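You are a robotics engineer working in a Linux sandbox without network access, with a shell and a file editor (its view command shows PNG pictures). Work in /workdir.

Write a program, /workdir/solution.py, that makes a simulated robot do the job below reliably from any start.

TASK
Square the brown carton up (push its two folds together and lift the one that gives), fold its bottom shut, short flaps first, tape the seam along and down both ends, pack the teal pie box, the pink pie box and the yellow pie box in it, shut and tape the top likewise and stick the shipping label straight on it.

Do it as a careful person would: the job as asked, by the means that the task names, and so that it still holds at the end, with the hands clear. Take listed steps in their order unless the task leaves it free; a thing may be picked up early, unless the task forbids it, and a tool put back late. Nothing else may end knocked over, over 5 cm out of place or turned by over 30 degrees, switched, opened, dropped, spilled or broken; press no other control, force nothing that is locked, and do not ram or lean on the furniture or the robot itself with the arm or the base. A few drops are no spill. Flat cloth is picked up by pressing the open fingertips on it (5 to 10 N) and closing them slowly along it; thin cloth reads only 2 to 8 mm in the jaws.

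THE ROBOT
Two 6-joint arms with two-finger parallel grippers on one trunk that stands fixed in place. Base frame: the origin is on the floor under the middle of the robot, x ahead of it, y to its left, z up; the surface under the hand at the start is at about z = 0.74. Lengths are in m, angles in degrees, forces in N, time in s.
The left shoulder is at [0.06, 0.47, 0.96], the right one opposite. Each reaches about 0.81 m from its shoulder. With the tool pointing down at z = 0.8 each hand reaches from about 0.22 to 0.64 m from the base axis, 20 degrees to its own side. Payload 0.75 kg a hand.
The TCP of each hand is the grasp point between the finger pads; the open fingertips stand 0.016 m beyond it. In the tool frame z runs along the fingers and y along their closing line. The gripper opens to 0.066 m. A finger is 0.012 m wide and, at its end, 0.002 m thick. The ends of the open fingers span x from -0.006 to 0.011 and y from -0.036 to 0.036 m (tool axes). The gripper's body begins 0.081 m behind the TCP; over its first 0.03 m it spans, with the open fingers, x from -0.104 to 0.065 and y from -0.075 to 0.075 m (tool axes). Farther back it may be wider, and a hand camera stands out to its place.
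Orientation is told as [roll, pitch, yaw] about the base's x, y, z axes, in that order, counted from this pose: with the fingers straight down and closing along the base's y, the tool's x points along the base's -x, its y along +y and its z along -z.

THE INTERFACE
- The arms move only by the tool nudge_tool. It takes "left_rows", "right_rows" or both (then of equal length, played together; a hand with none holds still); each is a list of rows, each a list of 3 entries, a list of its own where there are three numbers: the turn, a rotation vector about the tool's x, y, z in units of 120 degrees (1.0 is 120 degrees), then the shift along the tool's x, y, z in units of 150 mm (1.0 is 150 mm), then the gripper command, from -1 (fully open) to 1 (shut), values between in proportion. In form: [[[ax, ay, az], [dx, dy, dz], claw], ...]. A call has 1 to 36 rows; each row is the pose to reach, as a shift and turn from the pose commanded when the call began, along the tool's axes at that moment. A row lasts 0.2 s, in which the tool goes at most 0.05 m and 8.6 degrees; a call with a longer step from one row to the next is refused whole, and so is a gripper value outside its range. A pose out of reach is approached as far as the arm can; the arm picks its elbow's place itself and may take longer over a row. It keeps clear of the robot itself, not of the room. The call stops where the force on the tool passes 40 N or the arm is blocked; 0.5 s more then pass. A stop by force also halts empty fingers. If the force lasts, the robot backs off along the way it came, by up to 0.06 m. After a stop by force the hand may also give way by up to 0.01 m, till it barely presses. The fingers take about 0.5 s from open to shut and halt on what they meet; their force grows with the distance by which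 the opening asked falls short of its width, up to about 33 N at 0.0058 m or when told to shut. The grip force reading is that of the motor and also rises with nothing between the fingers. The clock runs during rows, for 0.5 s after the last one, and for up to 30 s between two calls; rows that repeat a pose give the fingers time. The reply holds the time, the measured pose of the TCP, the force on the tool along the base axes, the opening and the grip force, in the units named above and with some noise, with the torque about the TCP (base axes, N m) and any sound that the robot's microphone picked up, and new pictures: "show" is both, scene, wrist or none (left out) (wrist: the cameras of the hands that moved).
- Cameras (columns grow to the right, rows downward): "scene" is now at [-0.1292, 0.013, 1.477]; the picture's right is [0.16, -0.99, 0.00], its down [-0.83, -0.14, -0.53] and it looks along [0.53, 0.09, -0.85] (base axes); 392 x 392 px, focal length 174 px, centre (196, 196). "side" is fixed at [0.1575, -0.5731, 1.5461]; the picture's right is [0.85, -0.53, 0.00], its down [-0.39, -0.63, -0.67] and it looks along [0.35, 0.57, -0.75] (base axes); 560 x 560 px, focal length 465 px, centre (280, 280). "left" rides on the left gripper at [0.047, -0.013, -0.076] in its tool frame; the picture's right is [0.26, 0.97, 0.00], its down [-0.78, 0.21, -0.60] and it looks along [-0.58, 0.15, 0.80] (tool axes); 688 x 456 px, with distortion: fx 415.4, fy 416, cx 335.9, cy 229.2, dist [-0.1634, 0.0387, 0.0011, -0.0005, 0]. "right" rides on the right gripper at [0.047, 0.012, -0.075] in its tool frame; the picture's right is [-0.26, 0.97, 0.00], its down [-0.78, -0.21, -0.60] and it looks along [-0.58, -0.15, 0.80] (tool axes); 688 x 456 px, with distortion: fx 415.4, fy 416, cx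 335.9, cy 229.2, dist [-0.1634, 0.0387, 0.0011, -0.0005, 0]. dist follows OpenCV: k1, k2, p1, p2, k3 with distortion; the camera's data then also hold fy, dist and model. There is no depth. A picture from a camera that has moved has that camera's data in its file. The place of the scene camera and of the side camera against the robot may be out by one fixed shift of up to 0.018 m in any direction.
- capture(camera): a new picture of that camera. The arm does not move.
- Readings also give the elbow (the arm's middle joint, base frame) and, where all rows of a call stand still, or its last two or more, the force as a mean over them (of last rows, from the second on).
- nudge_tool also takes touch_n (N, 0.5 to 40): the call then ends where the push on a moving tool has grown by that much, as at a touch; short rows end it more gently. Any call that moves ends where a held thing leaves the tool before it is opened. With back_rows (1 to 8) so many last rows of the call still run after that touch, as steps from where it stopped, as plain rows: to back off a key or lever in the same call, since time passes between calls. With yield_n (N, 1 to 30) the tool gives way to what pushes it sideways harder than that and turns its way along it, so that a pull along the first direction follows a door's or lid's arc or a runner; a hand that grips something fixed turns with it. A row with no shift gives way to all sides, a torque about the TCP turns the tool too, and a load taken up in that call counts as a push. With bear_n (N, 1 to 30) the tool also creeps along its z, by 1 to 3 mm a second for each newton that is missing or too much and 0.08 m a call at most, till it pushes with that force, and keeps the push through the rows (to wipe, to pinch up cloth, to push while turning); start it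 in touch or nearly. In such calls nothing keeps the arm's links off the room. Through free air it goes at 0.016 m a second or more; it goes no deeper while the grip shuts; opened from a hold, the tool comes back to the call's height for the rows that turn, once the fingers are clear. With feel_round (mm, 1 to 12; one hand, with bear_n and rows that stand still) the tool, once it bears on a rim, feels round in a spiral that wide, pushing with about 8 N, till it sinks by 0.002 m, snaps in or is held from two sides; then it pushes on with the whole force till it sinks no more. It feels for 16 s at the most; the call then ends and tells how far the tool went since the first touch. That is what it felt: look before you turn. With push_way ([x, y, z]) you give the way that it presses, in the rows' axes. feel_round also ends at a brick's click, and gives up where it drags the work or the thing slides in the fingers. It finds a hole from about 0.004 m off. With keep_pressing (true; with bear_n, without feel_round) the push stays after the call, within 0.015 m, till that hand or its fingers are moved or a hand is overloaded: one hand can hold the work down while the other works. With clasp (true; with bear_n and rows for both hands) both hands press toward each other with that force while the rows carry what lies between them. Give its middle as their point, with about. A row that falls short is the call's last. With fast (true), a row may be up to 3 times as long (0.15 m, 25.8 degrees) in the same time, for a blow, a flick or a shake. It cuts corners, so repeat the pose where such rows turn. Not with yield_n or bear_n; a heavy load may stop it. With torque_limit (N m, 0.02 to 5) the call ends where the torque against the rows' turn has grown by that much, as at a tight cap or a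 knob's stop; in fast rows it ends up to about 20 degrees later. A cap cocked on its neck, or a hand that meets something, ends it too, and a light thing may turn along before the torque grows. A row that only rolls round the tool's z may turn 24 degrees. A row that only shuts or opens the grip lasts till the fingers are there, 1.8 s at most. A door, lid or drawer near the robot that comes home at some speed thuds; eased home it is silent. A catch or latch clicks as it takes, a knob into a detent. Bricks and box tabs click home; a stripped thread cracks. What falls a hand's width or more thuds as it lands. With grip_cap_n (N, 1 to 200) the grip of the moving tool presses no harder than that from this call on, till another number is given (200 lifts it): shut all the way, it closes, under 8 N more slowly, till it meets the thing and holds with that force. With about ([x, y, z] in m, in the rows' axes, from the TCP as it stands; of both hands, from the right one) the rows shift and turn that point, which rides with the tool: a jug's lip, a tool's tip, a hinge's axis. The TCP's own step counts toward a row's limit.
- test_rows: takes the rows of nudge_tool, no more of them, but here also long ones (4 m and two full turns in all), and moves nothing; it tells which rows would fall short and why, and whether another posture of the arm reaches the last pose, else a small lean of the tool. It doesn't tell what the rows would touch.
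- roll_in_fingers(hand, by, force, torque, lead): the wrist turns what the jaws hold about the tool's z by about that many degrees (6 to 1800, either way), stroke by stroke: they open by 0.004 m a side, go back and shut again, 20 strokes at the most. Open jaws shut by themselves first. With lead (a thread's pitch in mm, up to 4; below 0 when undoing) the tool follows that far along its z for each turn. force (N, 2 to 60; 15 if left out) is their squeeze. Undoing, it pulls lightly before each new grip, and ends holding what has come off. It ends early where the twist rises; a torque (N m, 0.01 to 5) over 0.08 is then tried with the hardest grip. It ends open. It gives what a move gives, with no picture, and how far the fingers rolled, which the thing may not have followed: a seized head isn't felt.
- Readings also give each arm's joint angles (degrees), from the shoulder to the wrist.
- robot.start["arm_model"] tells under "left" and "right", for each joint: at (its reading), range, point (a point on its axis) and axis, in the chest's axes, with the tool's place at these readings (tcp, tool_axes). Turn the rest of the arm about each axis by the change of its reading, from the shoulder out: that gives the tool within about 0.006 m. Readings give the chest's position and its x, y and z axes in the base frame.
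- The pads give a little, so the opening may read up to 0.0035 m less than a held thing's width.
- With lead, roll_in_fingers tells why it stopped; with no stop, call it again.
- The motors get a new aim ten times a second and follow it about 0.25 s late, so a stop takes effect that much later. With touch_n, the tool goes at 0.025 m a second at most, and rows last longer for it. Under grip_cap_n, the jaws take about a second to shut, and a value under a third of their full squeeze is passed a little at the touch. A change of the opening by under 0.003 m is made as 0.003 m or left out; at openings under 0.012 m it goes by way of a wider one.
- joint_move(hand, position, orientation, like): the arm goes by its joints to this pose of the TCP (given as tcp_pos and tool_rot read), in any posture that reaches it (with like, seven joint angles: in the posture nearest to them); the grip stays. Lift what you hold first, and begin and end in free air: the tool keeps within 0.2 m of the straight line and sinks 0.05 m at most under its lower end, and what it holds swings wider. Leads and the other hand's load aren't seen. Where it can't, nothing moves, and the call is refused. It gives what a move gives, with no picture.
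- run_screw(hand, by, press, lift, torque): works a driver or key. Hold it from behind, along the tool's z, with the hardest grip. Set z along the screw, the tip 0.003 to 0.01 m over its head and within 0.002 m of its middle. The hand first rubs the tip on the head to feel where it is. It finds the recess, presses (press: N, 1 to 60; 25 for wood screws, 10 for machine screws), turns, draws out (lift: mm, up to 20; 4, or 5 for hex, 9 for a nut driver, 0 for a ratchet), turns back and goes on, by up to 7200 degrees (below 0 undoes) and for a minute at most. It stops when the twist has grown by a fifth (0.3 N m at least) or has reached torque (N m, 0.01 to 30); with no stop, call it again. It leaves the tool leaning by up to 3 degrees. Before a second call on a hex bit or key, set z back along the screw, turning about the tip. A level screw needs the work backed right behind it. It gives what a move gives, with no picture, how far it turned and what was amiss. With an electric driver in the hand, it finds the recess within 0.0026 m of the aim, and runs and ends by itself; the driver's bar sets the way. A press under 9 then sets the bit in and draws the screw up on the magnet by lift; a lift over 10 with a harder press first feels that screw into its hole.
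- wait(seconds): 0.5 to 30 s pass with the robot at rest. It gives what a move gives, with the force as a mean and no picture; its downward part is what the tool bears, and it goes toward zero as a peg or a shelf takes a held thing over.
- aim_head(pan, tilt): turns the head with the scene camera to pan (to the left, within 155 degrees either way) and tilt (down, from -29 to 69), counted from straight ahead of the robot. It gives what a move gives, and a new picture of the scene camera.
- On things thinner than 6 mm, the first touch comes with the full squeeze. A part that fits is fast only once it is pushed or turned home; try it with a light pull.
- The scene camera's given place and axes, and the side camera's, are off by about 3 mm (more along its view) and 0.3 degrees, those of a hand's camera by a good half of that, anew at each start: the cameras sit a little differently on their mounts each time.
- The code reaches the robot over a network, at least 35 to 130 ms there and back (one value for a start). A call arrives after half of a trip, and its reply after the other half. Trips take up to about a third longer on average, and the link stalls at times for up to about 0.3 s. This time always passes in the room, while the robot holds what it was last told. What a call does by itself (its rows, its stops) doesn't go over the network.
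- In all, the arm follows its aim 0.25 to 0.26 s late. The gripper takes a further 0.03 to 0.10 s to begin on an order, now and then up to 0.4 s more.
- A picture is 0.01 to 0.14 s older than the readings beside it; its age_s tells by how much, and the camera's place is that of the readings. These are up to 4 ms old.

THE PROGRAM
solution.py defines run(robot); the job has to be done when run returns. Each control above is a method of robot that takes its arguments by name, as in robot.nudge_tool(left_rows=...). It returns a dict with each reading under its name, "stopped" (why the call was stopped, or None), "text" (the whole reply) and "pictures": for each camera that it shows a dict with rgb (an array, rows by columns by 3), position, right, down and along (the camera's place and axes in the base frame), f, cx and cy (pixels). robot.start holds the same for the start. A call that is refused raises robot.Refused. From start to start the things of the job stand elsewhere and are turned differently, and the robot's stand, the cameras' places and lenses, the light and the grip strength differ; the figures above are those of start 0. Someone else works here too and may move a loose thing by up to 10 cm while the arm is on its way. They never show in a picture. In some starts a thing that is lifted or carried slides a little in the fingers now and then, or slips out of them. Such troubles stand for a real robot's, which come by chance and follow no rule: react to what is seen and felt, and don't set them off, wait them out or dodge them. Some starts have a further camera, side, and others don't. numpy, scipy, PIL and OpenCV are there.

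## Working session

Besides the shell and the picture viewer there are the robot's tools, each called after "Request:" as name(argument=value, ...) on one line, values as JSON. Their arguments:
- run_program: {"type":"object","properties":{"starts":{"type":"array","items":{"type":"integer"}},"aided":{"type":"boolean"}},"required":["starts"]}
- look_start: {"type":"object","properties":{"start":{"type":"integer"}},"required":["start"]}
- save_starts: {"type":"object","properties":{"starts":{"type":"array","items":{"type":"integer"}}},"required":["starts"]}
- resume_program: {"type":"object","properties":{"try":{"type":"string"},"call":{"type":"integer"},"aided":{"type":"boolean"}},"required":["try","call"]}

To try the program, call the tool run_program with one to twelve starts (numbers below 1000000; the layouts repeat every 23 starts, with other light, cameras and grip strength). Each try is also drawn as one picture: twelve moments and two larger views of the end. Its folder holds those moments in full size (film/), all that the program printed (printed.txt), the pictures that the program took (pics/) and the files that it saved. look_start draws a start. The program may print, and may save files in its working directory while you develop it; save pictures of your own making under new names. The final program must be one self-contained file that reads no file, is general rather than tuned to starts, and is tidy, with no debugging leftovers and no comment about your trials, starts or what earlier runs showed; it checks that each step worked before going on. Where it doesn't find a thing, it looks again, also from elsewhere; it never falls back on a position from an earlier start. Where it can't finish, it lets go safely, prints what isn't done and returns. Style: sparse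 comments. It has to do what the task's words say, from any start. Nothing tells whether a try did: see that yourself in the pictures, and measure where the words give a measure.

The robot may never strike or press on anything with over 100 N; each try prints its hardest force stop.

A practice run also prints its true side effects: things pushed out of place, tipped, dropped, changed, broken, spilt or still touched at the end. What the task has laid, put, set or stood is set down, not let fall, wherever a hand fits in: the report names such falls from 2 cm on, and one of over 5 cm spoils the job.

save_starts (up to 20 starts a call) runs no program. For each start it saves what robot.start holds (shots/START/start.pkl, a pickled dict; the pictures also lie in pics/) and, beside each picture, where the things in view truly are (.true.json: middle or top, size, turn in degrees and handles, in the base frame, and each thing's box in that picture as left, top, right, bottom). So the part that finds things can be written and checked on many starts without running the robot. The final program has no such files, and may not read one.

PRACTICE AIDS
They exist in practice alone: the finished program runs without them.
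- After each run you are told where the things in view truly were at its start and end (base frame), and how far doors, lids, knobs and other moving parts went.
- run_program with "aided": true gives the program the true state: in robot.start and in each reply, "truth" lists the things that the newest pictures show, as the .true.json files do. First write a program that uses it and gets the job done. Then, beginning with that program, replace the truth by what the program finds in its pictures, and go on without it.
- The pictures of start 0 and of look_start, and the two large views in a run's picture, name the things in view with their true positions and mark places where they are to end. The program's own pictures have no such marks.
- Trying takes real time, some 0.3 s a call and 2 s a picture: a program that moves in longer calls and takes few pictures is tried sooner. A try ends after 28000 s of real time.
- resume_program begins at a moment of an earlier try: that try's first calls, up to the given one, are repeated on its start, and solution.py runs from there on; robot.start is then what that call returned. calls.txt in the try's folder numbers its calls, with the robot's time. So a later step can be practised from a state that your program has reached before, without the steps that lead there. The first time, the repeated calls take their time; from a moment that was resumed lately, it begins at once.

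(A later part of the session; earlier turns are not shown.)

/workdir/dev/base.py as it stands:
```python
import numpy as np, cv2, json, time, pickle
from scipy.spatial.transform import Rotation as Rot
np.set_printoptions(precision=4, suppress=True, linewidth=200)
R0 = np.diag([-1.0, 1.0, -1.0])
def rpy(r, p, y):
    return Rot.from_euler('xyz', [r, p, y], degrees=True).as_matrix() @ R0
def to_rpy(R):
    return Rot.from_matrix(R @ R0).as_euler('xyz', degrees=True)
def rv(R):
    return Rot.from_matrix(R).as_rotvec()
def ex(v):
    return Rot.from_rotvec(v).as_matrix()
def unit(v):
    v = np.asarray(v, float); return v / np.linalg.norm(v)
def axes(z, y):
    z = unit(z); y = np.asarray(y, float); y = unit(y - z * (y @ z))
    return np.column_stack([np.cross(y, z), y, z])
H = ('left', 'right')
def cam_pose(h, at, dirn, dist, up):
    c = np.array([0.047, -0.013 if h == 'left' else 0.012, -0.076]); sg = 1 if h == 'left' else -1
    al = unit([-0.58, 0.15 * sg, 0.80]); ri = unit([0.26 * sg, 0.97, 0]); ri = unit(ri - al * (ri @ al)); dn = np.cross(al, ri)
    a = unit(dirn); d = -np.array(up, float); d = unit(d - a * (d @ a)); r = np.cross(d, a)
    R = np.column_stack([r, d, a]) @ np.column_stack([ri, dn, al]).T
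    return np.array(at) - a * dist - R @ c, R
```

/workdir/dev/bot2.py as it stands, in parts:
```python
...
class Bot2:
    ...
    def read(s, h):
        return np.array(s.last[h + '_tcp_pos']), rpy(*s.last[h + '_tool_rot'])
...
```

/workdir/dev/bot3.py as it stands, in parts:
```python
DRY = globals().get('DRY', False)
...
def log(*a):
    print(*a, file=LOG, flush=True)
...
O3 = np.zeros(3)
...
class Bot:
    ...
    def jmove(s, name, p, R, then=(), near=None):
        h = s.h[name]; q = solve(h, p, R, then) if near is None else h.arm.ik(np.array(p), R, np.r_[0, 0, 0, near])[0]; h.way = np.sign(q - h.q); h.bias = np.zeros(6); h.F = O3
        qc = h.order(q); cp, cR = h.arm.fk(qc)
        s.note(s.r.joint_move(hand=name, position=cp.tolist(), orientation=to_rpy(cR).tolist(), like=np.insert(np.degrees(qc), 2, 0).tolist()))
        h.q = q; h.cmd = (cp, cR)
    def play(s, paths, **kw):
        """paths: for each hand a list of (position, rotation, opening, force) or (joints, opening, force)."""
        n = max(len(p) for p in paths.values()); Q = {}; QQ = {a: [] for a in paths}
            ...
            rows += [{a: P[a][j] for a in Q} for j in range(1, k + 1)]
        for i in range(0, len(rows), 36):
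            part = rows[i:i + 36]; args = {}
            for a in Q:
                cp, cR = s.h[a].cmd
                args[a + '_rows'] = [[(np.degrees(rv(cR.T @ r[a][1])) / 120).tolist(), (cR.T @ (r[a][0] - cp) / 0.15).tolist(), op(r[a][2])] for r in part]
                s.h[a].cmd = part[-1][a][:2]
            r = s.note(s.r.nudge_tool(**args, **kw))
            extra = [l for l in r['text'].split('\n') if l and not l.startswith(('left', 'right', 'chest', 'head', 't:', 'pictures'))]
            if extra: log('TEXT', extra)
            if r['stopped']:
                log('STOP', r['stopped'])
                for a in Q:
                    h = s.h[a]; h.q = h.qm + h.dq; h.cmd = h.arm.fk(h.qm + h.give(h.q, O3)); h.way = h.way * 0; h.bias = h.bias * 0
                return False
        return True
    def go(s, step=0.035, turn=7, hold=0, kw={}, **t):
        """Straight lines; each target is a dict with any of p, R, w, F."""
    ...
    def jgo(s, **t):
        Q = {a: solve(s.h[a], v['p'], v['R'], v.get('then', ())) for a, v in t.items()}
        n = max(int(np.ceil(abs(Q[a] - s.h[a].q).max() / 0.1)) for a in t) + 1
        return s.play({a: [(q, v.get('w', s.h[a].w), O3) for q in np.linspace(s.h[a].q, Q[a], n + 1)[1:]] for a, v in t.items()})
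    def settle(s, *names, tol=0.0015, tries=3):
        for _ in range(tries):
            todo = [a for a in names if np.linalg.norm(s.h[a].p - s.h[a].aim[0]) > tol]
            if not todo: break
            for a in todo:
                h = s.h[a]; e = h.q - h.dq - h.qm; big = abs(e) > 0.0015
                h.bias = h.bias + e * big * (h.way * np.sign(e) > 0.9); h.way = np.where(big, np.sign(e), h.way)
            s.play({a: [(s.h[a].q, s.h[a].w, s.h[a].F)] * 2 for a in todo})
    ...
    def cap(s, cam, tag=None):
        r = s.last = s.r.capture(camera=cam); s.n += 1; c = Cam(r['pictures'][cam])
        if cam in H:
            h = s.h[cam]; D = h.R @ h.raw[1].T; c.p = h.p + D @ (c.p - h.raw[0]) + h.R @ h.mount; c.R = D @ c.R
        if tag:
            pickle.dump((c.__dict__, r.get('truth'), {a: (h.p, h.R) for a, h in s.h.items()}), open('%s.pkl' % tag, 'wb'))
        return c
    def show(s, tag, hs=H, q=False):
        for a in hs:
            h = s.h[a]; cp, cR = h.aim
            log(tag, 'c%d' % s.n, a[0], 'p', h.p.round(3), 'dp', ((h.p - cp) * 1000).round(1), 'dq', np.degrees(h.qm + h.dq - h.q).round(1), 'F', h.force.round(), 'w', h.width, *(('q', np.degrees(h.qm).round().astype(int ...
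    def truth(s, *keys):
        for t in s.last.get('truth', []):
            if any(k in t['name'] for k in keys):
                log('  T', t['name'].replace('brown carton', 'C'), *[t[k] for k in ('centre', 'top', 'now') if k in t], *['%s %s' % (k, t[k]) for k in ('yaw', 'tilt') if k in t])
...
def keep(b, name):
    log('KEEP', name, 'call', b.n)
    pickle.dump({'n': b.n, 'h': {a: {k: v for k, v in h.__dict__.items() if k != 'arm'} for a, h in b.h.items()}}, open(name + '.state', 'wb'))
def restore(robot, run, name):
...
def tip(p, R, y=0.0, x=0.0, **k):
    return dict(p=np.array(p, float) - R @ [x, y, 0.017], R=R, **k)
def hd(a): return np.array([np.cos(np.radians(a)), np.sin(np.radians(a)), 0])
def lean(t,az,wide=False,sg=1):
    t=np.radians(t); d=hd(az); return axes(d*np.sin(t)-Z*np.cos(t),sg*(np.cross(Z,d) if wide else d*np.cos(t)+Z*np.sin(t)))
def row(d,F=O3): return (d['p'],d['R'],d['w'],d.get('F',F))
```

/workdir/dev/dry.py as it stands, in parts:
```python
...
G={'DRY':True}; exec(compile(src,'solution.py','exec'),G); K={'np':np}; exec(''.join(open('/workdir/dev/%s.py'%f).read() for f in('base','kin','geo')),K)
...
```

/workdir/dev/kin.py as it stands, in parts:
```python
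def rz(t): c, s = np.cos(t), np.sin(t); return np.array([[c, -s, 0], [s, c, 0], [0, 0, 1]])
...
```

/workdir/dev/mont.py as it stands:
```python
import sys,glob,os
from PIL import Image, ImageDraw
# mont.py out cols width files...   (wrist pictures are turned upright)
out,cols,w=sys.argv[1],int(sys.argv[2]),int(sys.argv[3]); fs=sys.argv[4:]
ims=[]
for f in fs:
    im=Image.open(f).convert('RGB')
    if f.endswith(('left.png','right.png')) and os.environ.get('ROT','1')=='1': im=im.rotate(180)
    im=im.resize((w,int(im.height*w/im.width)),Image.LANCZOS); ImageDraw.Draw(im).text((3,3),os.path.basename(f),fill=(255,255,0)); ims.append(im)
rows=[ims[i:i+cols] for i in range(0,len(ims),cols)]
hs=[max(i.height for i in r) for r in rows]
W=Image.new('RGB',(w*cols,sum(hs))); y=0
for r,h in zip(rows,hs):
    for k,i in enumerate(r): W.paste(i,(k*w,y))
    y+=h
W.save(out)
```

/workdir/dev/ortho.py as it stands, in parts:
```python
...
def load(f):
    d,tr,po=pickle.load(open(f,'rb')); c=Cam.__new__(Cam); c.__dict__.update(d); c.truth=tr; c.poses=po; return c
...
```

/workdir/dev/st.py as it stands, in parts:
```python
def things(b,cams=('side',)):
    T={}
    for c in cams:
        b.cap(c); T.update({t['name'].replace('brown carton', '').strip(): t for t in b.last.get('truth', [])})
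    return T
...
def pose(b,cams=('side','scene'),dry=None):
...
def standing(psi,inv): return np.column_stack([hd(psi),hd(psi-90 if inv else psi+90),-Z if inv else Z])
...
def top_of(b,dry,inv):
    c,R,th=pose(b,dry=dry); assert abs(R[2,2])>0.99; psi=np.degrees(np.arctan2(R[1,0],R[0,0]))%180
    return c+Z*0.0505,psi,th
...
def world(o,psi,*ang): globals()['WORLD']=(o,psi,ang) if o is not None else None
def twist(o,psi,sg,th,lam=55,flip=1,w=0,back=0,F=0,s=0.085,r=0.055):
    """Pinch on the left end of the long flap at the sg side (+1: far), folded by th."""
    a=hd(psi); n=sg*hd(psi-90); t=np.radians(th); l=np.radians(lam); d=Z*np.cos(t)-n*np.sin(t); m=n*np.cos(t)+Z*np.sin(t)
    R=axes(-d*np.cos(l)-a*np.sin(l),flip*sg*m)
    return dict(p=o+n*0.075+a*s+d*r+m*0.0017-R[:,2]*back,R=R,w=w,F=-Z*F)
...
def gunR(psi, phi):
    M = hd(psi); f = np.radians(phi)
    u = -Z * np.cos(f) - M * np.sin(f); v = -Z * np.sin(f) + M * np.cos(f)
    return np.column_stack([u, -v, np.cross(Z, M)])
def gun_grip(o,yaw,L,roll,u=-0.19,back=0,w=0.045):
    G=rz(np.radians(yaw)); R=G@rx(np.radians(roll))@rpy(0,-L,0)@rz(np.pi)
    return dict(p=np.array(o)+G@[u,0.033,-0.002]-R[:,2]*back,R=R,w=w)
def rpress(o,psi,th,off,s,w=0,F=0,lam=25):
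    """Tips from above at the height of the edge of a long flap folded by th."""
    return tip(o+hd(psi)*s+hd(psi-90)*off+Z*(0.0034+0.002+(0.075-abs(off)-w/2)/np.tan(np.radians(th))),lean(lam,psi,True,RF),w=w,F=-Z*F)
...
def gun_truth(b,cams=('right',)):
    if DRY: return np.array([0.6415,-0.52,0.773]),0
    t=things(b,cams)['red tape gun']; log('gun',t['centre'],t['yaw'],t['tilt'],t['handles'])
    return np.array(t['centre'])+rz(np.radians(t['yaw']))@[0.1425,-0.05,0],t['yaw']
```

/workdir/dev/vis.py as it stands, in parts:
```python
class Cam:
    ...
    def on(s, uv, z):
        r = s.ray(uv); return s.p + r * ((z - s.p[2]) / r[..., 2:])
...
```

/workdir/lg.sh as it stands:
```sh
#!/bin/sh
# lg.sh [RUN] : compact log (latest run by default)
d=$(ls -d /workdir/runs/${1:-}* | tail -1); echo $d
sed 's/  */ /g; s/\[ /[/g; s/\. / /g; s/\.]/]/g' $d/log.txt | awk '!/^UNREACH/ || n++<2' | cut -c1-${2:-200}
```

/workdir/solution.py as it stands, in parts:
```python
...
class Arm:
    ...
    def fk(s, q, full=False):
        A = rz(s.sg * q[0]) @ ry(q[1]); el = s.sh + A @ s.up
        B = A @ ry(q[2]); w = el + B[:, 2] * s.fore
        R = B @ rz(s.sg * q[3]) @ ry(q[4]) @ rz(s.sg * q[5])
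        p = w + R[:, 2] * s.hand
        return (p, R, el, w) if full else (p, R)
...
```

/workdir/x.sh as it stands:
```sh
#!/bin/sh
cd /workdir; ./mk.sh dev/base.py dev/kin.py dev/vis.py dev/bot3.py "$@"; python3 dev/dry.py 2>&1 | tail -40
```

Request:
resume_program(try="035_start22", call=144, aided=true)

```text
start 22: the program crashed; ended at 215 s after 38 calls; force stops 1, the hardest at 44 N; side effects: order carton front bottom is still touched; picture: runs/037_start22/film.png
truly, at the start (base frame, m): brown carton middle [0.465, -0.065, 0.742], turned -90.0 degrees; pie box middle [0.43, 0.125, 0.762], turned 0.0 degrees; brown carton inside top [0.42, -0.065, 0.818], turned -90.0 degrees; pie box middle [0.43, 0.205, 0.762], turned 0.0 degrees; pie box middle [0.43, 0.285, 0.762], turned 0.0 degrees; shipping label middle [0.62, 0.16, 0.815], turned -90.0 degrees; order tray middle [0.43, 0.205, 0.745], turned -90.0 degrees; brown carton left bottom flap middle [0.38, -0.035, 0.748], turned to 0.0 degrees (shut 90.0, open 0.0); brown carton front bottom flap middle [0.376, -0.065, 0.742], turned to 0.0 degrees (shut 90.0, open 0.0); brown carton back bottom flap middle [0.376, -0.215, 0.751], turned to 0.0 degrees (shut 90.0, open 0.0); brown carton left wall middle [0.465, -0.035, 0.748], turned to 2.0 degrees (shut 90.0, open 0.0); brown carton right bottom flap middle [0.38, -0.245, 0.744], turned to -0.0 degrees (shut 90.0, open 0.0); brown carton back wall middle [0.465, -0.215, 0.751], turned to 178.0 degrees (shut 90.0, open 0.0); brown carton right wall middle [0.465, -0.245, 0.744], turned to 2.0 degrees (shut 90.0, open 0.0); label feeder middle [0.646, 0.16, 0.777], turned -90.0 degrees; brown carton left top flap middle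 [0.55, -0.035, 0.748], turned to 0.0 degrees (shut 90.0, open 0.0)
truly, at the end (base frame, m): brown carton middle [0.296, -0.173, 0.936], turned -42.0 degrees; pie box middle [0.43, 0.125, 0.762], turned 0.0 degrees; brown carton inside top [0.355, -0.107, 0.941], turned -42.0 degrees; pie box middle [0.43, 0.205, 0.762], turned 0.0 degrees; pie box middle [0.43, 0.285, 0.762], turned 0.0 degrees; shipping label middle [0.62, 0.16, 0.815], turned -90.0 degrees; brown carton left bottom flap middle [0.308, -0.064, 0.955], turned to 88.4 degrees (shut 90.0, open 0.0); brown carton front bottom flap middle [0.34, -0.137, 0.998], turned to 35.9 degrees (shut 90.0, open 0.0); brown carton right bottom flap middle [0.41, -0.153, 0.933], turned to 88.8 degrees (shut 90.0, open 0.0); brown carton left wall middle [0.261, -0.05, 0.917], turned to 87.4 degrees (shut 90.0, open 0.0); brown carton back bottom flap middle [0.397, -0.072, 0.946], turned to 52.6 degrees (shut 90.0, open 0.0); brown carton right wall middle [0.418, -0.191, 0.886], turned to 87.4 degrees (shut 90.0, open 0.0); brown carton back wall middle [0.384, -0.068, 0.867], turned to 92.6 degrees (shut 90.0, open 0.0); brown carton left top flap middle [0.227, -0.071, 0.843], turned to 0.0 degrees (shut 90.0, open 0.0); brown carton front top flap middle [0.26, -0.195, 0.858], turned to -0.2 degrees (shut 90.0, open 0.0); brown carton right top flap middle [0.384, -0.212, 0.811], turned to -0.0 degrees (shut 90.0, open 0.0)
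truly, parts that move: brown carton left bottom flap turns from 90 (shut) to 0 (open) degrees: 0 at the start, 0 to 90 on the way, 88.4 at the end; brown carton front bottom flap turns from 90 (shut) to 0 (open) degrees: 0 at the start, -0.9 to 72.1 on the way, 35.9 at the end; brown carton back bottom flap turns from 90 (shut) to 0 (open) degrees: 0 at the start, 0 to 90.3 on the way, 52.6 at the end; brown carton left wall turns from 90 (shut) to 0 (open) degrees: 2 at the start, 2 to 88.6 on the way, 87.4 at the end; brown carton right bottom flap turns from 90 (shut) to 0 (open) degrees: -0 at the start, -0 to 90 on the way, 88.8 at the end; brown carton back wall turns from 90 (shut) to 0 (open) degrees: 178 at the start, 91.4 to 178 on the way, 92.6 at the end; brown carton right wall turns from 90 (shut) to 0 (open) degrees: 2 at the start, 2 to 88.6 on the way, 87.4 at the end; brown carton left top flap turns from 90 (shut) to 0 (open) degrees: 0 at the start, 0 to 0 on the way, 0 at the end
Traceback (most recent call last):
  File "solution.py", line 406, in run
    d=T(back=0.07); b.jmove('right',d['p']+Z*0.1,d['R'],near=[-0.7,0.4,-2.3]); g,yaw=gun_truth(b); b.go(right=T(back=0.07)); b.go(right=T(),step=0.015,hold=1); b.settle('right'); b.show('at',['right'],q=True)
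                                                                                     ~~~~~~~~~^^^
  File "solution.py", line 390, in gun_truth
    t=things(b,cams)['red tape gun']; log('gun',t['centre'],t['yaw'],t['tilt'],t['handles'])
      ~~~~~~~~~~~~~~^^^^^^^^^^^^^^^^
KeyError: 'red tape gun'
```

```bash
cd /workdir; ./lg.sh; d=$(ls -d runs/* | tail -1); python3 dev/mont.py /tmp/m.png 4 400 $(ls $d/pics/*_side.png | tail -6) $(ls $d/pics/*_right.png | tail -2)
```

```text
/workdir/runs/037_start22
 pose [0.3876 -0.1294 0.8664] a [-0.84 0.54 0 ] c [0 0 -1] th 88.0 res 0.002 bbf=34 lbf=82 rbf=88
both c153 l p [0.331 -0.062 0.933] dp [2.6 2.2 0.3] dq [-0.3 -0.1 0.1 0.1 0.2 0.3] F [-0 10 9] w 0.0023 q [83 52 64 -85 79 -143]
both c153 r p [0.431 -0.134 0.952] dp [1.1 -0.8 -0.1] dq [0 0 -0.2 -0.5 0 0.2] F [6 4 15] w 0.0 q [33 37 58 24 95 -111]
far90 c156 r p [0.427 -0.129 0.935] dp [-2.9 3.8 -2.5] dq [0.8 0.3 -0.2 -0.8 -0.1 0.1] F [-0 1 20] w 0.0
 pose [0.384 -0.1252 0.8663] a [-0.85 0.52 0 ] c [0 0 -1] th 88.0 res 0.0017 bbf=90 lbf=90 rbf=90
pinch c163 l p [0.276 -0.146 0.971] dp [1.7 1.6 -0.7] dq [-0.2 -0.2 0.4 -0.1 0.1 0.7] F [-2 12 1] w 0.0023 q [83 40 67 113 -49 -93]
near75 c164 l p [0.301 -0.104 0.937] dp [-2.4 -0.8 -0.7] dq [0.3 0 0 0.3 0.1 -0 ] F [1 -6 7] w 0.0023 q [71 33 102 19 -38 57]
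near75 c164 r p [0.427 -0.129 0.935] dp [-2.8 3.9 -2.5] dq [0.8 0.3 -0.2 -0.6 -0.1 0 ] F [-1 2 18] w 0.0 q [34 38 60 24 92 -112]
 pose [0.3839 -0.125 0.8663] a [-0.85 0.52 0 ] c [0 0 -1] th 88.0 res 0.0016 bbf=90 fbf=70 lbf=90 rbf=90
span c169 r p [0.419 -0.146 0.953] dp [-0.2 3.8 -4.6] dq [0.6 0.4 -0 -0.6 -0.8 0.3] F [6 7 18] w 0.0391
 pose [0.3742 -0.1366 0.8663] a [-0.8 0.6 -0 ] c [0 -0 -1] th 88.0 res 0.0021 bbf=88 fbf=72 ftf=3 lbf=89 rbf=90
TEXT ['stops so far: 1, the hardest at 44 N', 'stopped in row 7 (right hand): the force on the tool passed its limit at 44 N (the readings are from after the stop); the commanded pose is now the measu
STOP stopped in row 7 (right hand): the force on the tool passed its limit at 44 N (the readings are from after the stop); the commanded pose is now the measured one
both90 c174 r p [0.422 -0.151 0.936] dp [0 0 0] dq [0 0 0 0 0 0] F [-5 -4 2] w 0.04
 pose [0.3676 -0.119 0.8663] a [-0.6 0.8 0 ] c [-0 0 -1] th 88.0 res 0.0018 bbf=90 btf=3 fbf=55 lbf=90 rbf=90
TEXT ['stops so far: 1, the hardest at 44 N']
TEXT ['stops so far: 1, the hardest at 44 N', 'stopped in row 3 (left hand): the held thing left the tool; the commanded pose is now the measured one']
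STOP stopped in row 3 (left hand): the held thing left the tool; the commanded pose is now the measured one
 pose [0.3397 -0.1206 0.9017] a [-0.74 0.66 0.15] c [-0.4 -0.25 -0.88] th 87.0 res 0.002 bbf=53 fbf=36 lbf=88 rbf=89
KEEP B call 180
```

View /tmp/m.png

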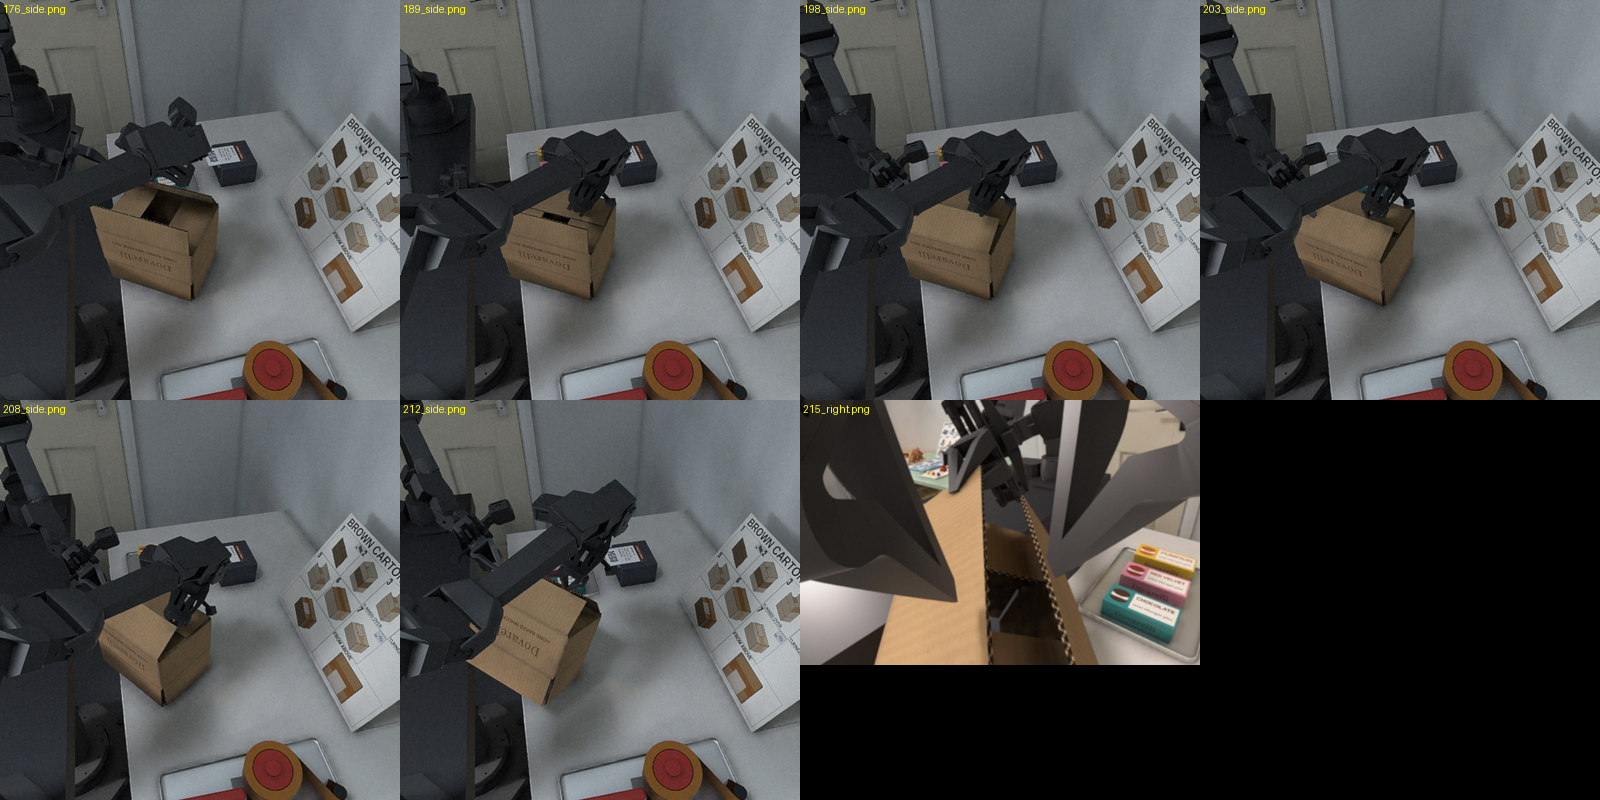

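```bash
cd /workdir; tail -4 runs/037*/calls.txt | cut -c1-400; python3 - <<'E'
s=open('/workdir/dev/bot3.py').read()
s=s.replace("        h.q = q; h.cmd = (cp, cR)\n","        h.q = q; h.cmd = (cp, cR)\n        if s.last.get('stopped'): log('JSTOP', s.last['stopped'])\n")
s=s.replace("'t:', 'pictures'))","'t:', 'pictures', 'stop'))")
open('/workdir/dev/bot3.py','w').write(s)
E
cat >> dev/st.py <<'E'
def sweep(o,psi,th,s=0.05,w=0.034,lam=45,F=0,gap=0,up=0):
    """The near finger's tip on the outside of the near long flap; the far finger ends on the far flap."""
    n=hd(psi+90); t=np.radians(th); d=Z*np.cos(t)-n*np.sin(t); m=n*np.cos(t)+Z*np.sin(t); R=lean(lam,psi+180,True,-1)
    return tip(o+n*(0.075-w/2)+hd(psi)*s+d*(0.075-w/2)+m*(0.0034+gap)+Z*(0.004+up),R,w=w,F=-m*F)
E
cat > dev/e28.py <<'E'
def run(robot):
    b = restore(robot,35,'A')
    o,psi,th=top_of(b,(np.array([0.3876,-0.1294,0.8664]),standing(147,True),88),True); world(o,psi,82,88,34,0)
    T=lambda t,**k: twist(o,psi,1,t,flip=-1,s=0.09,**k); N=lambda t,**k: sweep(o,psi,t,**k); Q=lambda *a,**k: rpress(o,psi,*a,**k)
    b.go(left=T(34,w=0.025,back=0.04)); b.go(left=T(34,w=0.025)); b.go(left=T(34),hold=2)
    world(o,psi,88,88,(34,75),0); b.play({'left':[row(T(t,F=4)) for t in range(40,76,5)]}); world(o,psi,88,88,75,0)
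    d=Q(75,0.022,-0.04); b.go(right=dict(d,p=d['p']+Z*0.09)); b.go(right=dict(d,p=d['p']+Z*0.01)); b.go(right=Q(75,0.022,-0.04,F=4),step=0.005)
    b.go(left=dict(T(75,w=0.008),F=O3),hold=1); b.go(left=T(75,w=0.008,back=0.06),step=0.015); world(o,psi,90,90,90,0); b.go(right=Q(90,0.022,-0.04,F=12),step=0.004,hold=1); b.show('far90',['right'])
    o,psi,th=top_of(b,(o-Z*0.0505,standing(147,True),88),True)
    b.go(left=dict(by=Z*0.09+hd(psi)*0.03)); b.go(left=N(0,gap=0.012,up=0.05)); b.go(left=N(0,gap=0.012)); b.go(left=N(0),step=0.006)
    world(o,psi,90,90,90,(0,90)); b.play({'left':[row(N(t,F=np.interp(t,[0,20,90],[1,4,7]))) for t in range(6,91,6)]}); b.show('near',q=True); pose(b); world(o,psi,90,90,90,90)
    b.go(left=N(90,F=14),hold=1); b.go(right=dict(F=O3,by=Z*0.02)); b.go(right=dict(by=Z*0.1+hd(psi+130)*0.08)); b.show('alone',['left']); pose(b); keep(b,'B'); world(None,0)
    g=(0.6415,-0.52,0.773); yaw=0; T=lambda **k: gun_grip(g,yaw,LL,RO,**k)
    d=T(back=0.07); b.jmove('right',d['p']+Z*0.1,d['R'],near=[-0.7,0.4,-2.3]); g,yaw=gun_truth(b,('side','scene','right')); b.go(right=T(back=0.07)); b.go(right=T(),step=0.015,hold=1); b.settle('right'); b.show('at',['right'],q=True)
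    b.go(right=dict(w=0),hold=4); b.show('grip',['right']); b.R.load=4.5; b.go(right=dict(by=Z*0.2),step=0.015,hold=3); b.show('lift',['right'],q=True); keep(b,'G'); gun_truth(b,('side','right'))
LL=25; RO=-12
E
./x.sh dev/st.py dev/e28.py | tail -n +3; grep -E "^(pinch|near)" /tmp/dry/log.txt | sed 's/dp.*w//'
```

```text
179 214.2 s capture
180 214.3 s capture
181 215.0 s joint_move
182 215.0 s capture
run c151 b.go(left=dict(T(75,w=0.008),F | l:fing/wallL 3 l:fing/flapL 1
run c152 b.go(left=dict(T(75,w=0.008),F | l:fing/flapL 6
run c155 b.go(left=dict(by=Z*0.09+hd(ps | lstraight 115
run c157 b.go(left=dict(by=Z*0.09+hd(ps | l:fing/flapN 3
run c158 world(o,psi,90,90,90,(0,90));  | l:fing/flapN 1
run c164 d=T(back=0.07); b.jmove('right | rgun -51
run c165 b.go(right=dict(w=0),hold=4);  | rgun -46
run c166 b.go(right=dict(w=0),hold=4);  | rgun -32
near c159 l p [ 0.336 -0.096  0.936]  0.0661 q [  73   37   71  -41   41 -119]
near c159 r p [ 0.439 -0.137  0.938]  0.0661 q [  32   39   58   24   94 -113]
```

Request:
resume_program(try="035_start22", call=144, aided=true)

```text
start 22: the program crashed; ended at 204 s after 30 calls; force stops 0; side effects: order carton back bottom is still touched; order carton front bottom is still touched; picture: runs/038_start22/film.png
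truly, at the start (base frame, m): brown carton middle [0.465, -0.065, 0.742], turned -90.0 degrees; pie box middle [0.43, 0.125, 0.762], turned 0.0 degrees; brown carton inside top [0.42, -0.065, 0.818], turned -90.0 degrees; pie box middle [0.43, 0.205, 0.762], turned 0.0 degrees; pie box middle [0.43, 0.285, 0.762], turned 0.0 degrees; shipping label middle [0.62, 0.16, 0.815], turned -90.0 degrees; order tray middle [0.43, 0.205, 0.745], turned -90.0 degrees; brown carton left bottom flap middle [0.38, -0.035, 0.748], turned to 0.0 degrees (shut 90.0, open 0.0); brown carton front bottom flap middle [0.376, -0.065, 0.742], turned to 0.0 degrees (shut 90.0, open 0.0); brown carton back bottom flap middle [0.376, -0.215, 0.751], turned to 0.0 degrees (shut 90.0, open 0.0); brown carton left wall middle [0.465, -0.035, 0.748], turned to 2.0 degrees (shut 90.0, open 0.0); brown carton right bottom flap middle [0.38, -0.245, 0.744], turned to -0.0 degrees (shut 90.0, open 0.0); brown carton back wall middle [0.465, -0.215, 0.751], turned to 178.0 degrees (shut 90.0, open 0.0); brown carton right wall middle [0.465, -0.245, 0.744], turned to 2.0 degrees (shut 90.0, open 0.0); label feeder middle [0.646, 0.16, 0.777], turned -90.0 degrees; brown carton left top flap middle [0.55, -0.035, 0.748], turned to 0.0 degrees (shut 90.0, open 0.0)
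truly, at the end (base frame, m): brown carton middle [0.341, -0.191, 0.866], turned -32.0 degrees; pie box middle [0.43, 0.125, 0.762], turned 0.0 degrees; brown carton inside top [0.382, -0.126, 0.911], turned -32.0 degrees; pie box middle [0.43, 0.205, 0.762], turned 0.0 degrees; pie box middle [0.43, 0.285, 0.762], turned 0.0 degrees; shipping label middle [0.62, 0.16, 0.815], turned -90.0 degrees; brown carton left bottom flap middle [0.326, -0.092, 0.913], turned to 90.2 degrees (shut 90.0, open 0.0); brown carton back bottom flap middle [0.408, -0.097, 0.917], turned to 90.3 degrees (shut 90.0, open 0.0); brown carton front bottom flap middle [0.361, -0.158, 0.917], turned to 90.3 degrees (shut 90.0, open 0.0); brown carton left wall middle [0.295, -0.07, 0.866], turned to 87.4 degrees (shut 90.0, open 0.0); brown carton back wall middle [0.429, -0.064, 0.866], turned to 92.6 degrees (shut 90.0, open 0.0); brown carton right bottom flap middle [0.444, -0.163, 0.913], turned to 90.0 degrees (shut 90.0, open 0.0); brown carton left top flap middle [0.295, -0.07, 0.781], turned to 0.0 degrees (shut 90.0, open 0.0); brown carton right wall middle [0.475, -0.184, 0.866], turned to 87.4 degrees (shut 90.0, open 0.0); brown carton back top flap middle [0.429, -0.064, 0.778], turned to -0.0 degrees (shut 90.0, open 0.0); brown carton front top flap middle [0.341, -0.19, 0.778], turned to 0.5 degrees (shut 90.0, open 0.0)
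truly, parts that move: brown carton left bottom flap turns from 90 (shut) to 0 (open) degrees: 0 at the start, 0 to 90.4 on the way, 90.2 at the end; brown carton front bottom flap turns from 90 (shut) to 0 (open) degrees: 0 at the start, -0.9 to 90.3 on the way, 90.3 at the end; brown carton back bottom flap turns from 90 (shut) to 0 (open) degrees: 0 at the start, 0 to 90.4 on the way, 90.3 at the end; brown carton left wall turns from 90 (shut) to 0 (open) degrees: 2 at the start, 2 to 87.5 on the way, 87.4 at the end; brown carton right bottom flap turns from 90 (shut) to 0 (open) degrees: -0 at the start, -0 to 90.1 on the way, 90 at the end; brown carton back wall turns from 90 (shut) to 0 (open) degrees: 178 at the start, 92.4 to 178 on the way, 92.6 at the end; brown carton right wall turns from 90 (shut) to 0 (open) degrees: 2 at the start, 2 to 87.6 on the way, 87.4 at the end; brown carton left top flap turns from 90 (shut) to 0 (open) degrees: 0 at the start, 0 to 0 on the way, 0 at the end
Traceback (most recent call last):
  File "solution.py", line 410, in run
    d=T(back=0.07); b.jmove('right',d['p']+Z*0.1,d['R'],near=[-0.7,0.4,-2.3]); g,yaw=gun_truth(b,('side','scene','right')); b.go(right=T(back=0.07)); b.go(right=T(),step=0.015,hold=1); b.settle('right'); b.show('at',['right'],q=True)
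                                                                                     ~~~~~~~~~^^^^^^^^^^^^^^^^^^^^^^^^^^^^
  File "solution.py", line 391, in gun_truth
    t=things(b,cams)['red tape gun']; log('gun',t['centre'],t['yaw'],t['tilt'],t['handles'])
      ~~~~~~~~~~~~~~^^^^^^^^^^^^^^^^
KeyError: 'red tape gun'
```

```bash
cd /workdir; ./lg.sh; d=$(ls -d runs/* | tail -1); python3 dev/mont.py /tmp/m.png 4 400 $(ls $d/pics/*_side.png | tail -6) $(ls $d/pics/*_right.png | tail -2)
```

```text
/workdir/runs/038_start22
 pose [0.3876 -0.1294 0.8664] a [-0.84 0.54 0 ] c [0 0 -1] th 88.0 res 0.002 bbf=34 lbf=82 rbf=88
far90 c156 r p [0.439 -0.134 0.935] dp [-0.5 2.3 -2.6] dq [0.6 0.1 0 -0.8 -0.5 0.1] F [6 5 30] w 0.0
 pose [0.3862 -0.1254 0.8662] a [-0.85 0.53 0 ] c [-0 0 -1] th 87.0 res 0.0022 bbf=90 lbf=90 rbf=90
near c163 l p [0.339 -0.087 0.933] dp [5.6 4.9 -3.4] dq [-0.4 0.3 -0.1 -0.4 0.9 0.6] F [-1 -1 15] w 0.0336 q [72 36 72 -42 42 -117]
near c163 r p [0.439 -0.134 0.935] dp [-0 2.7 -2.7] dq [0.5 0.1 0.1 -0.8 -0.8 -0.3] F [5 3 28] w 0.0 q [33 39 58 23 93 -113]
 pose [0.3866 -0.125 0.8663] a [-0.85 0.53 0 ] c [-0 0 -1] th 87.0 res 0.0016 bbf=90 fbf=90 lbf=90 rbf=90
alone c168 l p [0.338 -0.09 0.933] dp [3.7 2.3 -3.6] dq [-0.3 0.2 0.4 -0.9 -0.2 1.1] F [0 -4 31] w 0.0336
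 pose [0.3849 -0.1273 0.8663] a [-0.84 0.53 -0 ] c [0 0 -1] th 87.0 res 0.0021 bbf=90 fbf=90 lbf=90 rbf=90
KEEP B call 170
```

View /tmp/m.png

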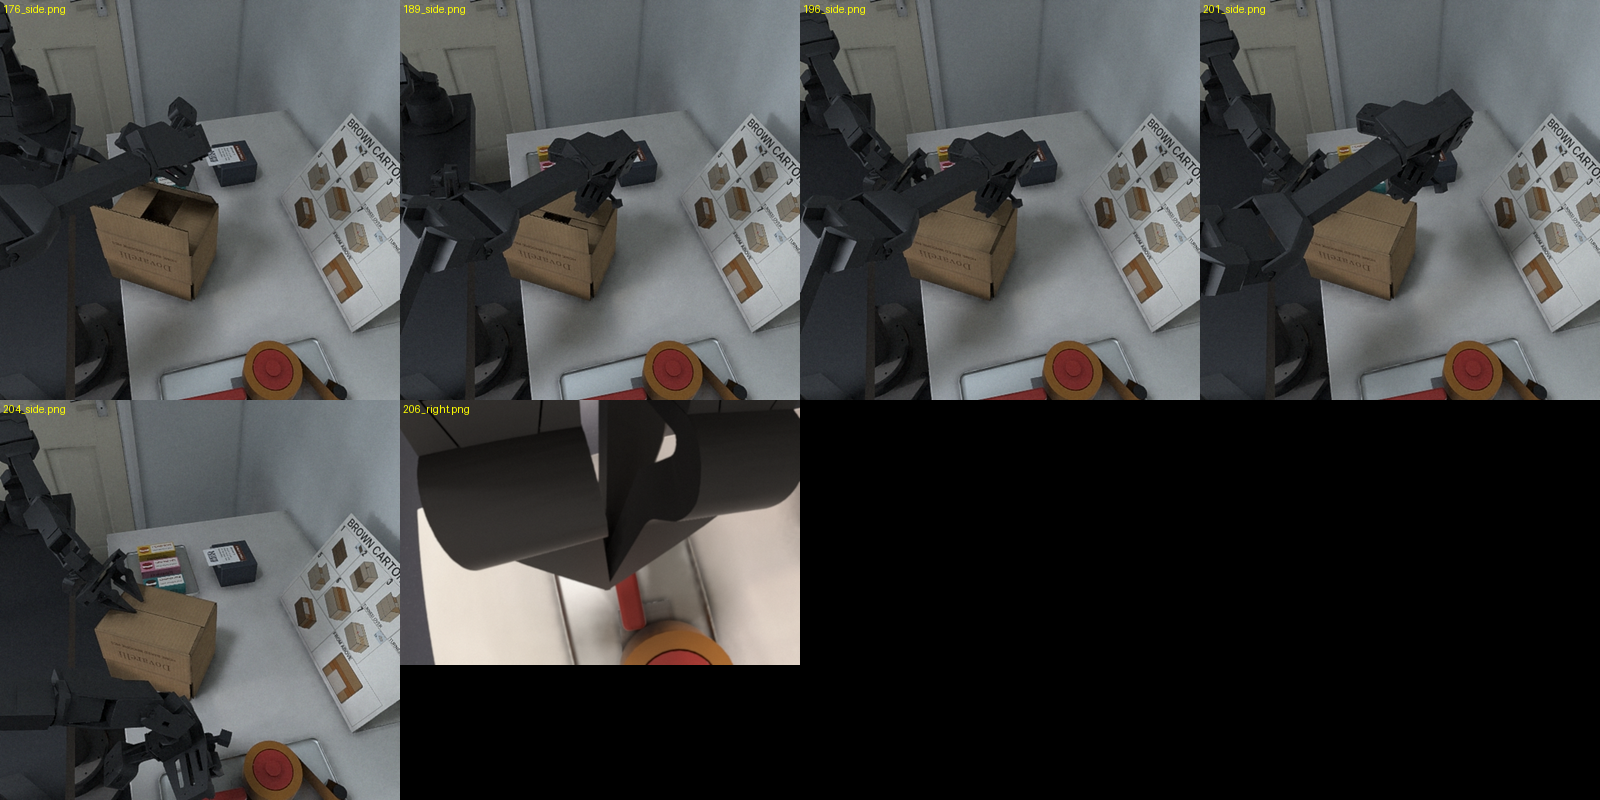

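```bash
cd /workdir
cat >> dev/st.py <<'E'
def gun_in_hand(b,cams=('side',)):
    h=b.R
    if DRY: return rpy(0,-60,0)@rz(np.pi),np.array([-0.19,0.033,-0.002])
    t=things(b,cams)['red tape gun']; c,k=np.array(t['centre']),np.array(t['handles'][0]); w=-h.R[:,1]; u=unit(c-k-w*((c-k)@w)); G=np.column_stack([u,w,np.cross(u,w)]); o=c+G@[0.1425,-0.05,0]
    GR,GP=G.T@h.R,G.T@(h.p-o); log('inhand','roller',o.round(4),'GP',GP.round(4),'pitch',np.degrees(np.arcsin(GR[0,2])).round(1),'wchk',round((c-k)@w,4),t['yaw'],t['tilt'])
    return GR,GP
E
cat > dev/e29.py <<'E'
def run(robot):
    b = restore(robot,38,'B'); o,psi=np.array([0.3849,-0.1273,0.9168]),147.7
    g=(0.6415,-0.52,0.773); yaw=0; T=lambda **k: gun_grip(g,yaw,LL,RO,**k)
    b.go(right=dict(w=0.066)); d=T(back=0.07); b.jmove('right',d['p']+[0.12,0,0.16],d['R'],near=[-0.7,0.4,-2.3]); g,yaw=gun_truth(b); b.go(right=T(back=0.07)); b.go(right=T(),step=0.015,hold=1); b.settle('right'); b.show('at',['right'],q=True)
    b.go(right=dict(w=0),hold=4); b.show('grip',['right']); b.R.load=4.5; b.go(right=dict(by=Z*0.22),step=0.015,hold=3); b.show('lift',['right'],q=True); GR,GP=gun_in_hand(b,('side','right'))
    def K(s,h,f,F=O3): G=gunR(psi,f); return dict(p=o+hd(psi)*s+Z*h+G@GP,R=G@GR,w=0,F=F)
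    d=K(-0.16,-0.02,-10); b.R.load_at=GR.T@([-0.12,0.04,0]-GP); b.jgo(right=d); b.settle('right'); b.show('pre',['right'],q=True); GR,GP=gun_in_hand(b); keep(b,'G')
LL=25; RO=-12
E
./x.sh dev/st.py dev/e29.py; grep -E "^(pre|lift)" /tmp/dry/log.txt | sed 's/dp.*w//'
```

```text
run c173 b.go(right=dict(w=0.066)); d=T | rgun -51
run c174 b.go(right=dict(w=0),hold=4);  | rgun -46
run c175 b.go(right=dict(w=0),hold=4);  | rgun -31 rlim 88
lift c176 r p [ 0.451 -0.487  0.991]  0.0661 q [   3   -7  116  -16   48 -168]
pre c177 r p [ 0.577 -0.246  1.078]  0.0661 q [ 14  32  45  28  87 -36]
```

```bash
cd /workdir; cat > /tmp/p.py <<'E'
import os; os.chdir('/tmp/dry'); DRY=True
exec(open('/workdir/solution.py').read())
st=pickle.load(open('/workdir/shots/22/start.pkl','rb')); A=Arm(st['arm_model']['right']); GR,GP=rpy(0,-60,0)@rz(np.pi),np.array([-0.19,0.033,-0.002])
for q in np.radians(np.linspace([3,-7,116,-16,48,-168],[14,32,45,28,87,-36],7)):
    p,R=A.fk(q); G=R@GR.T; print((p-G@GP).round(3),G[:,0].round(2),G[:,2].round(2))
E
python3 /tmp/p.py
```

```text
[ 0.601 -0.55   0.889] [ 0.81 -0.14 -0.57] [0.58 0.12 0.8 ]
[ 0.613 -0.543  0.89 ] [ 0.74 -0.28 -0.6 ] [ 0.52 -0.31  0.79]
[ 0.61  -0.512  0.88 ] [ 0.61 -0.36 -0.7 ] [ 0.36 -0.66  0.66]
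[ 0.596 -0.456  0.869] [ 0.44 -0.35 -0.83] [ 0.13 -0.89  0.44]
[ 0.574 -0.38   0.865] [ 0.24 -0.24 -0.94] [-0.12 -0.97  0.22]
[ 0.545 -0.293  0.876] [ 0.03 -0.07 -1.  ] [-0.36 -0.93  0.06]
[ 0.511 -0.207  0.902] [-0.18  0.12 -0.98] [-0.56 -0.83  0.  ]
```

Request:
resume_program(try="038_start22", call=170, aided=true)

```text
start 22: the program crashed; ended at 205 s after 3 calls; force stops 0; side effects: order carton back bottom is still touched; order carton front bottom is still touched; picture: runs/039_start22/film.png
truly, at the start (base frame, m): brown carton middle [0.465, -0.065, 0.742], turned -90.0 degrees; pie box middle [0.43, 0.125, 0.762], turned 0.0 degrees; brown carton inside top [0.42, -0.065, 0.818], turned -90.0 degrees; pie box middle [0.43, 0.205, 0.762], turned 0.0 degrees; pie box middle [0.43, 0.285, 0.762], turned 0.0 degrees; shipping label middle [0.62, 0.16, 0.815], turned -90.0 degrees; order tray middle [0.43, 0.205, 0.745], turned -90.0 degrees; brown carton left bottom flap middle [0.38, -0.035, 0.748], turned to 0.0 degrees (shut 90.0, open 0.0); brown carton front bottom flap middle [0.376, -0.065, 0.742], turned to 0.0 degrees (shut 90.0, open 0.0); brown carton back bottom flap middle [0.376, -0.215, 0.751], turned to 0.0 degrees (shut 90.0, open 0.0); brown carton left wall middle [0.465, -0.035, 0.748], turned to 2.0 degrees (shut 90.0, open 0.0); brown carton right bottom flap middle [0.38, -0.245, 0.744], turned to -0.0 degrees (shut 90.0, open 0.0); brown carton back wall middle [0.465, -0.215, 0.751], turned to 178.0 degrees (shut 90.0, open 0.0); brown carton right wall middle [0.465, -0.245, 0.744], turned to 2.0 degrees (shut 90.0, open 0.0); label feeder middle [0.646, 0.16, 0.777], turned -90.0 degrees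; brown carton left top flap middle [0.55, -0.035, 0.748], turned to 0.0 degrees (shut 90.0, open 0.0)
truly, at the end (base frame, m): brown carton middle [0.341, -0.191, 0.866], turned -32.0 degrees; pie box middle [0.43, 0.125, 0.762], turned 0.0 degrees; brown carton inside top [0.382, -0.126, 0.911], turned -32.0 degrees; pie box middle [0.43, 0.205, 0.762], turned 0.0 degrees; pie box middle [0.43, 0.285, 0.762], turned 0.0 degrees; shipping label middle [0.62, 0.16, 0.815], turned -90.0 degrees; brown carton left bottom flap middle [0.326, -0.092, 0.913], turned to 90.2 degrees (shut 90.0, open 0.0); brown carton back bottom flap middle [0.408, -0.097, 0.917], turned to 90.3 degrees (shut 90.0, open 0.0); brown carton front bottom flap middle [0.361, -0.158, 0.917], turned to 90.3 degrees (shut 90.0, open 0.0); brown carton left wall middle [0.295, -0.07, 0.866], turned to 87.4 degrees (shut 90.0, open 0.0); brown carton back wall middle [0.429, -0.064, 0.866], turned to 92.6 degrees (shut 90.0, open 0.0); brown carton right bottom flap middle [0.444, -0.163, 0.913], turned to 90.0 degrees (shut 90.0, open 0.0); brown carton left top flap middle [0.295, -0.07, 0.781], turned to 0.0 degrees (shut 90.0, open 0.0); brown carton right wall middle [0.475, -0.184, 0.866], turned to 87.4 degrees (shut 90.0, open 0.0); brown carton back top flap middle [0.429, -0.064, 0.778], turned to -0.0 degrees (shut 90.0, open 0.0); brown carton front top flap middle [0.341, -0.19, 0.778], turned to 0.5 degrees (shut 90.0, open 0.0)
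truly, parts that move: brown carton left bottom flap turns from 90 (shut) to 0 (open) degrees: 0 at the start, 0 to 90.4 on the way, 90.2 at the end; brown carton front bottom flap turns from 90 (shut) to 0 (open) degrees: 0 at the start, -0.9 to 90.3 on the way, 90.3 at the end; brown carton back bottom flap turns from 90 (shut) to 0 (open) degrees: 0 at the start, 0 to 90.4 on the way, 90.3 at the end; brown carton left wall turns from 90 (shut) to 0 (open) degrees: 2 at the start, 2 to 87.5 on the way, 87.4 at the end; brown carton right bottom flap turns from 90 (shut) to 0 (open) degrees: -0 at the start, -0 to 90.1 on the way, 90 at the end; brown carton back wall turns from 90 (shut) to 0 (open) degrees: 178 at the start, 92.4 to 178 on the way, 92.6 at the end; brown carton right wall turns from 90 (shut) to 0 (open) degrees: 2 at the start, 2 to 87.6 on the way, 87.4 at the end; brown carton left top flap turns from 90 (shut) to 0 (open) degrees: 0 at the start, 0 to 0 on the way, 0 at the end
Traceback (most recent call last):
  File "solution.py", line 406, in run
    b.go(right=dict(w=0.066)); d=T(back=0.07); b.jmove('right',d['p']+[0.12,0,0.16],d['R'],near=[-0.7,0.4,-2.3]); g,yaw=gun_truth(b); b.go(right=T(back=0.07)); b.go(right=T(),step=0.015,hold=1); b.settle('right'); b.show('at',['right'],q=True)
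                                                                                                                        ~~~~~~~~~^^^
  File "solution.py", line 391, in gun_truth
    t=things(b,cams)['red tape gun']; log('gun',t['centre'],t['yaw'],t['tilt'],t['handles'])
      ~~~~~~~~~~~~~~^^^^^^^^^^^^^^^^
KeyError: 'red tape gun'
```

```bash
cd /workdir; ./lg.sh; d=$(ls -d runs/* | tail -1); python3 dev/mont.py /tmp/m.png 4 400 $(ls $d/pics/*_side.png | tail -2) $(ls $d/pics/*_right.png | tail -2)
```

```text
/workdir/runs/039_start22ls: cannot access 'runs/039_start22/pics/*_side.png': No such file or directory
```

View /tmp/m.png

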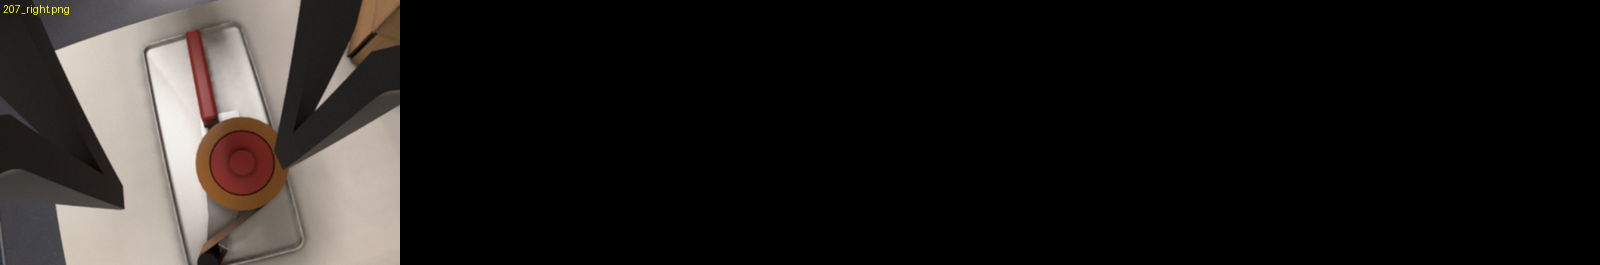

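```bash
cd /workdir; cat >> dev/st.py <<'E'
def gun_seen(b):
    if DRY: return np.array([0.6415,-0.52,0.773]),0
    c=b.cap('right','gun'); log([t['name'] for t in b.last.get('truth',[])]); f=c.rgb.astype(float); m=((f[...,0]>1.9*f[...,1])&(f[...,1]<1.25*f[...,2])&(f[...,0]>45)).astype(np.uint8)
    m=cv2.morphologyEx(m,cv2.MORPH_CLOSE,np.ones((5,5),np.uint8)); C=sorted(cv2.findContours(m,cv2.RETR_EXTERNAL,cv2.CHAIN_APPROX_NONE)[0],key=cv2.contourArea)[::-1][:2]
    hub=cv2.minAreaRect((c.on(C[0][:,0],0.799)[:,:2]*1000).astype(np.float32)); han=cv2.minAreaRect((c.on(C[1][:,0],0.780)[:,:2]*1000).astype(np.float32)); log('hub',np.round(hub[:2],1),'handle',np.round(han[:2],1),round(han[2],1))
    p,k=np.array(hub[0])/1000,np.array(han[0])/1000; yaw=np.degrees(np.arctan2(*(p-k)[::-1]))-12.2; o=np.r_[k,0.773]+rz(np.radians(yaw))@[0.2295,-0.033,0]; log('gun',o,yaw)
    return o,yaw
E
python3 - <<'E'
s=open('/workdir/dev/e29.py').read()
s=s.replace("gun_truth(b)","gun_seen(b)").replace("GR,GP=gun_in_hand(b,('side','right'))","GR,GP=rpy(0,-60,0)@rz(np.pi),np.array([-0.2,0.033,-0.002]); b.cap('side','l1'); b.truth('tape')").replace("GR,GP=gun_in_hand(b); keep(b,'G')","b.cap('side','l2'); b.truth('tape'); b.cap('scene','l3'); b.truth('tape'); b.cap('left','l4'); b.truth('tape'); keep(b,'G')")
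open('/workdir/dev/e29.py','w').write(s)
import cv2,numpy as np
f=cv2.imread('/workdir/runs/039_start22/pics/207_right.png')[...,::-1].astype(float)
m=((f[...,0]>1.9*f[...,1])&(f[...,1]<1.25*f[...,2])&(f[...,0]>45)).astype(np.uint8)
m=cv2.morphologyEx(m,cv2.MORPH_CLOSE,np.ones((5,5),np.uint8)); print([ (cv2.contourArea(c),np.round(cv2.minAreaRect(c)[1])) for c in cv2.findContours(m,cv2.RETR_EXTERNAL,cv2.CHAIN_APPROX_NONE)[0]])
E
./x.sh dev/st.py dev/e29.py
```

```text
[(3869.0, array([160.,  27.])), (8865.5, array([106., 106.]))]
run c173 b.go(right=dict(w=0.066)); d=T | rgun -51
run c174 b.go(right=dict(w=0),hold=4);  | rgun -46
run c175 b.go(right=dict(w=0),hold=4);  | rgun -31 rlim 88
```

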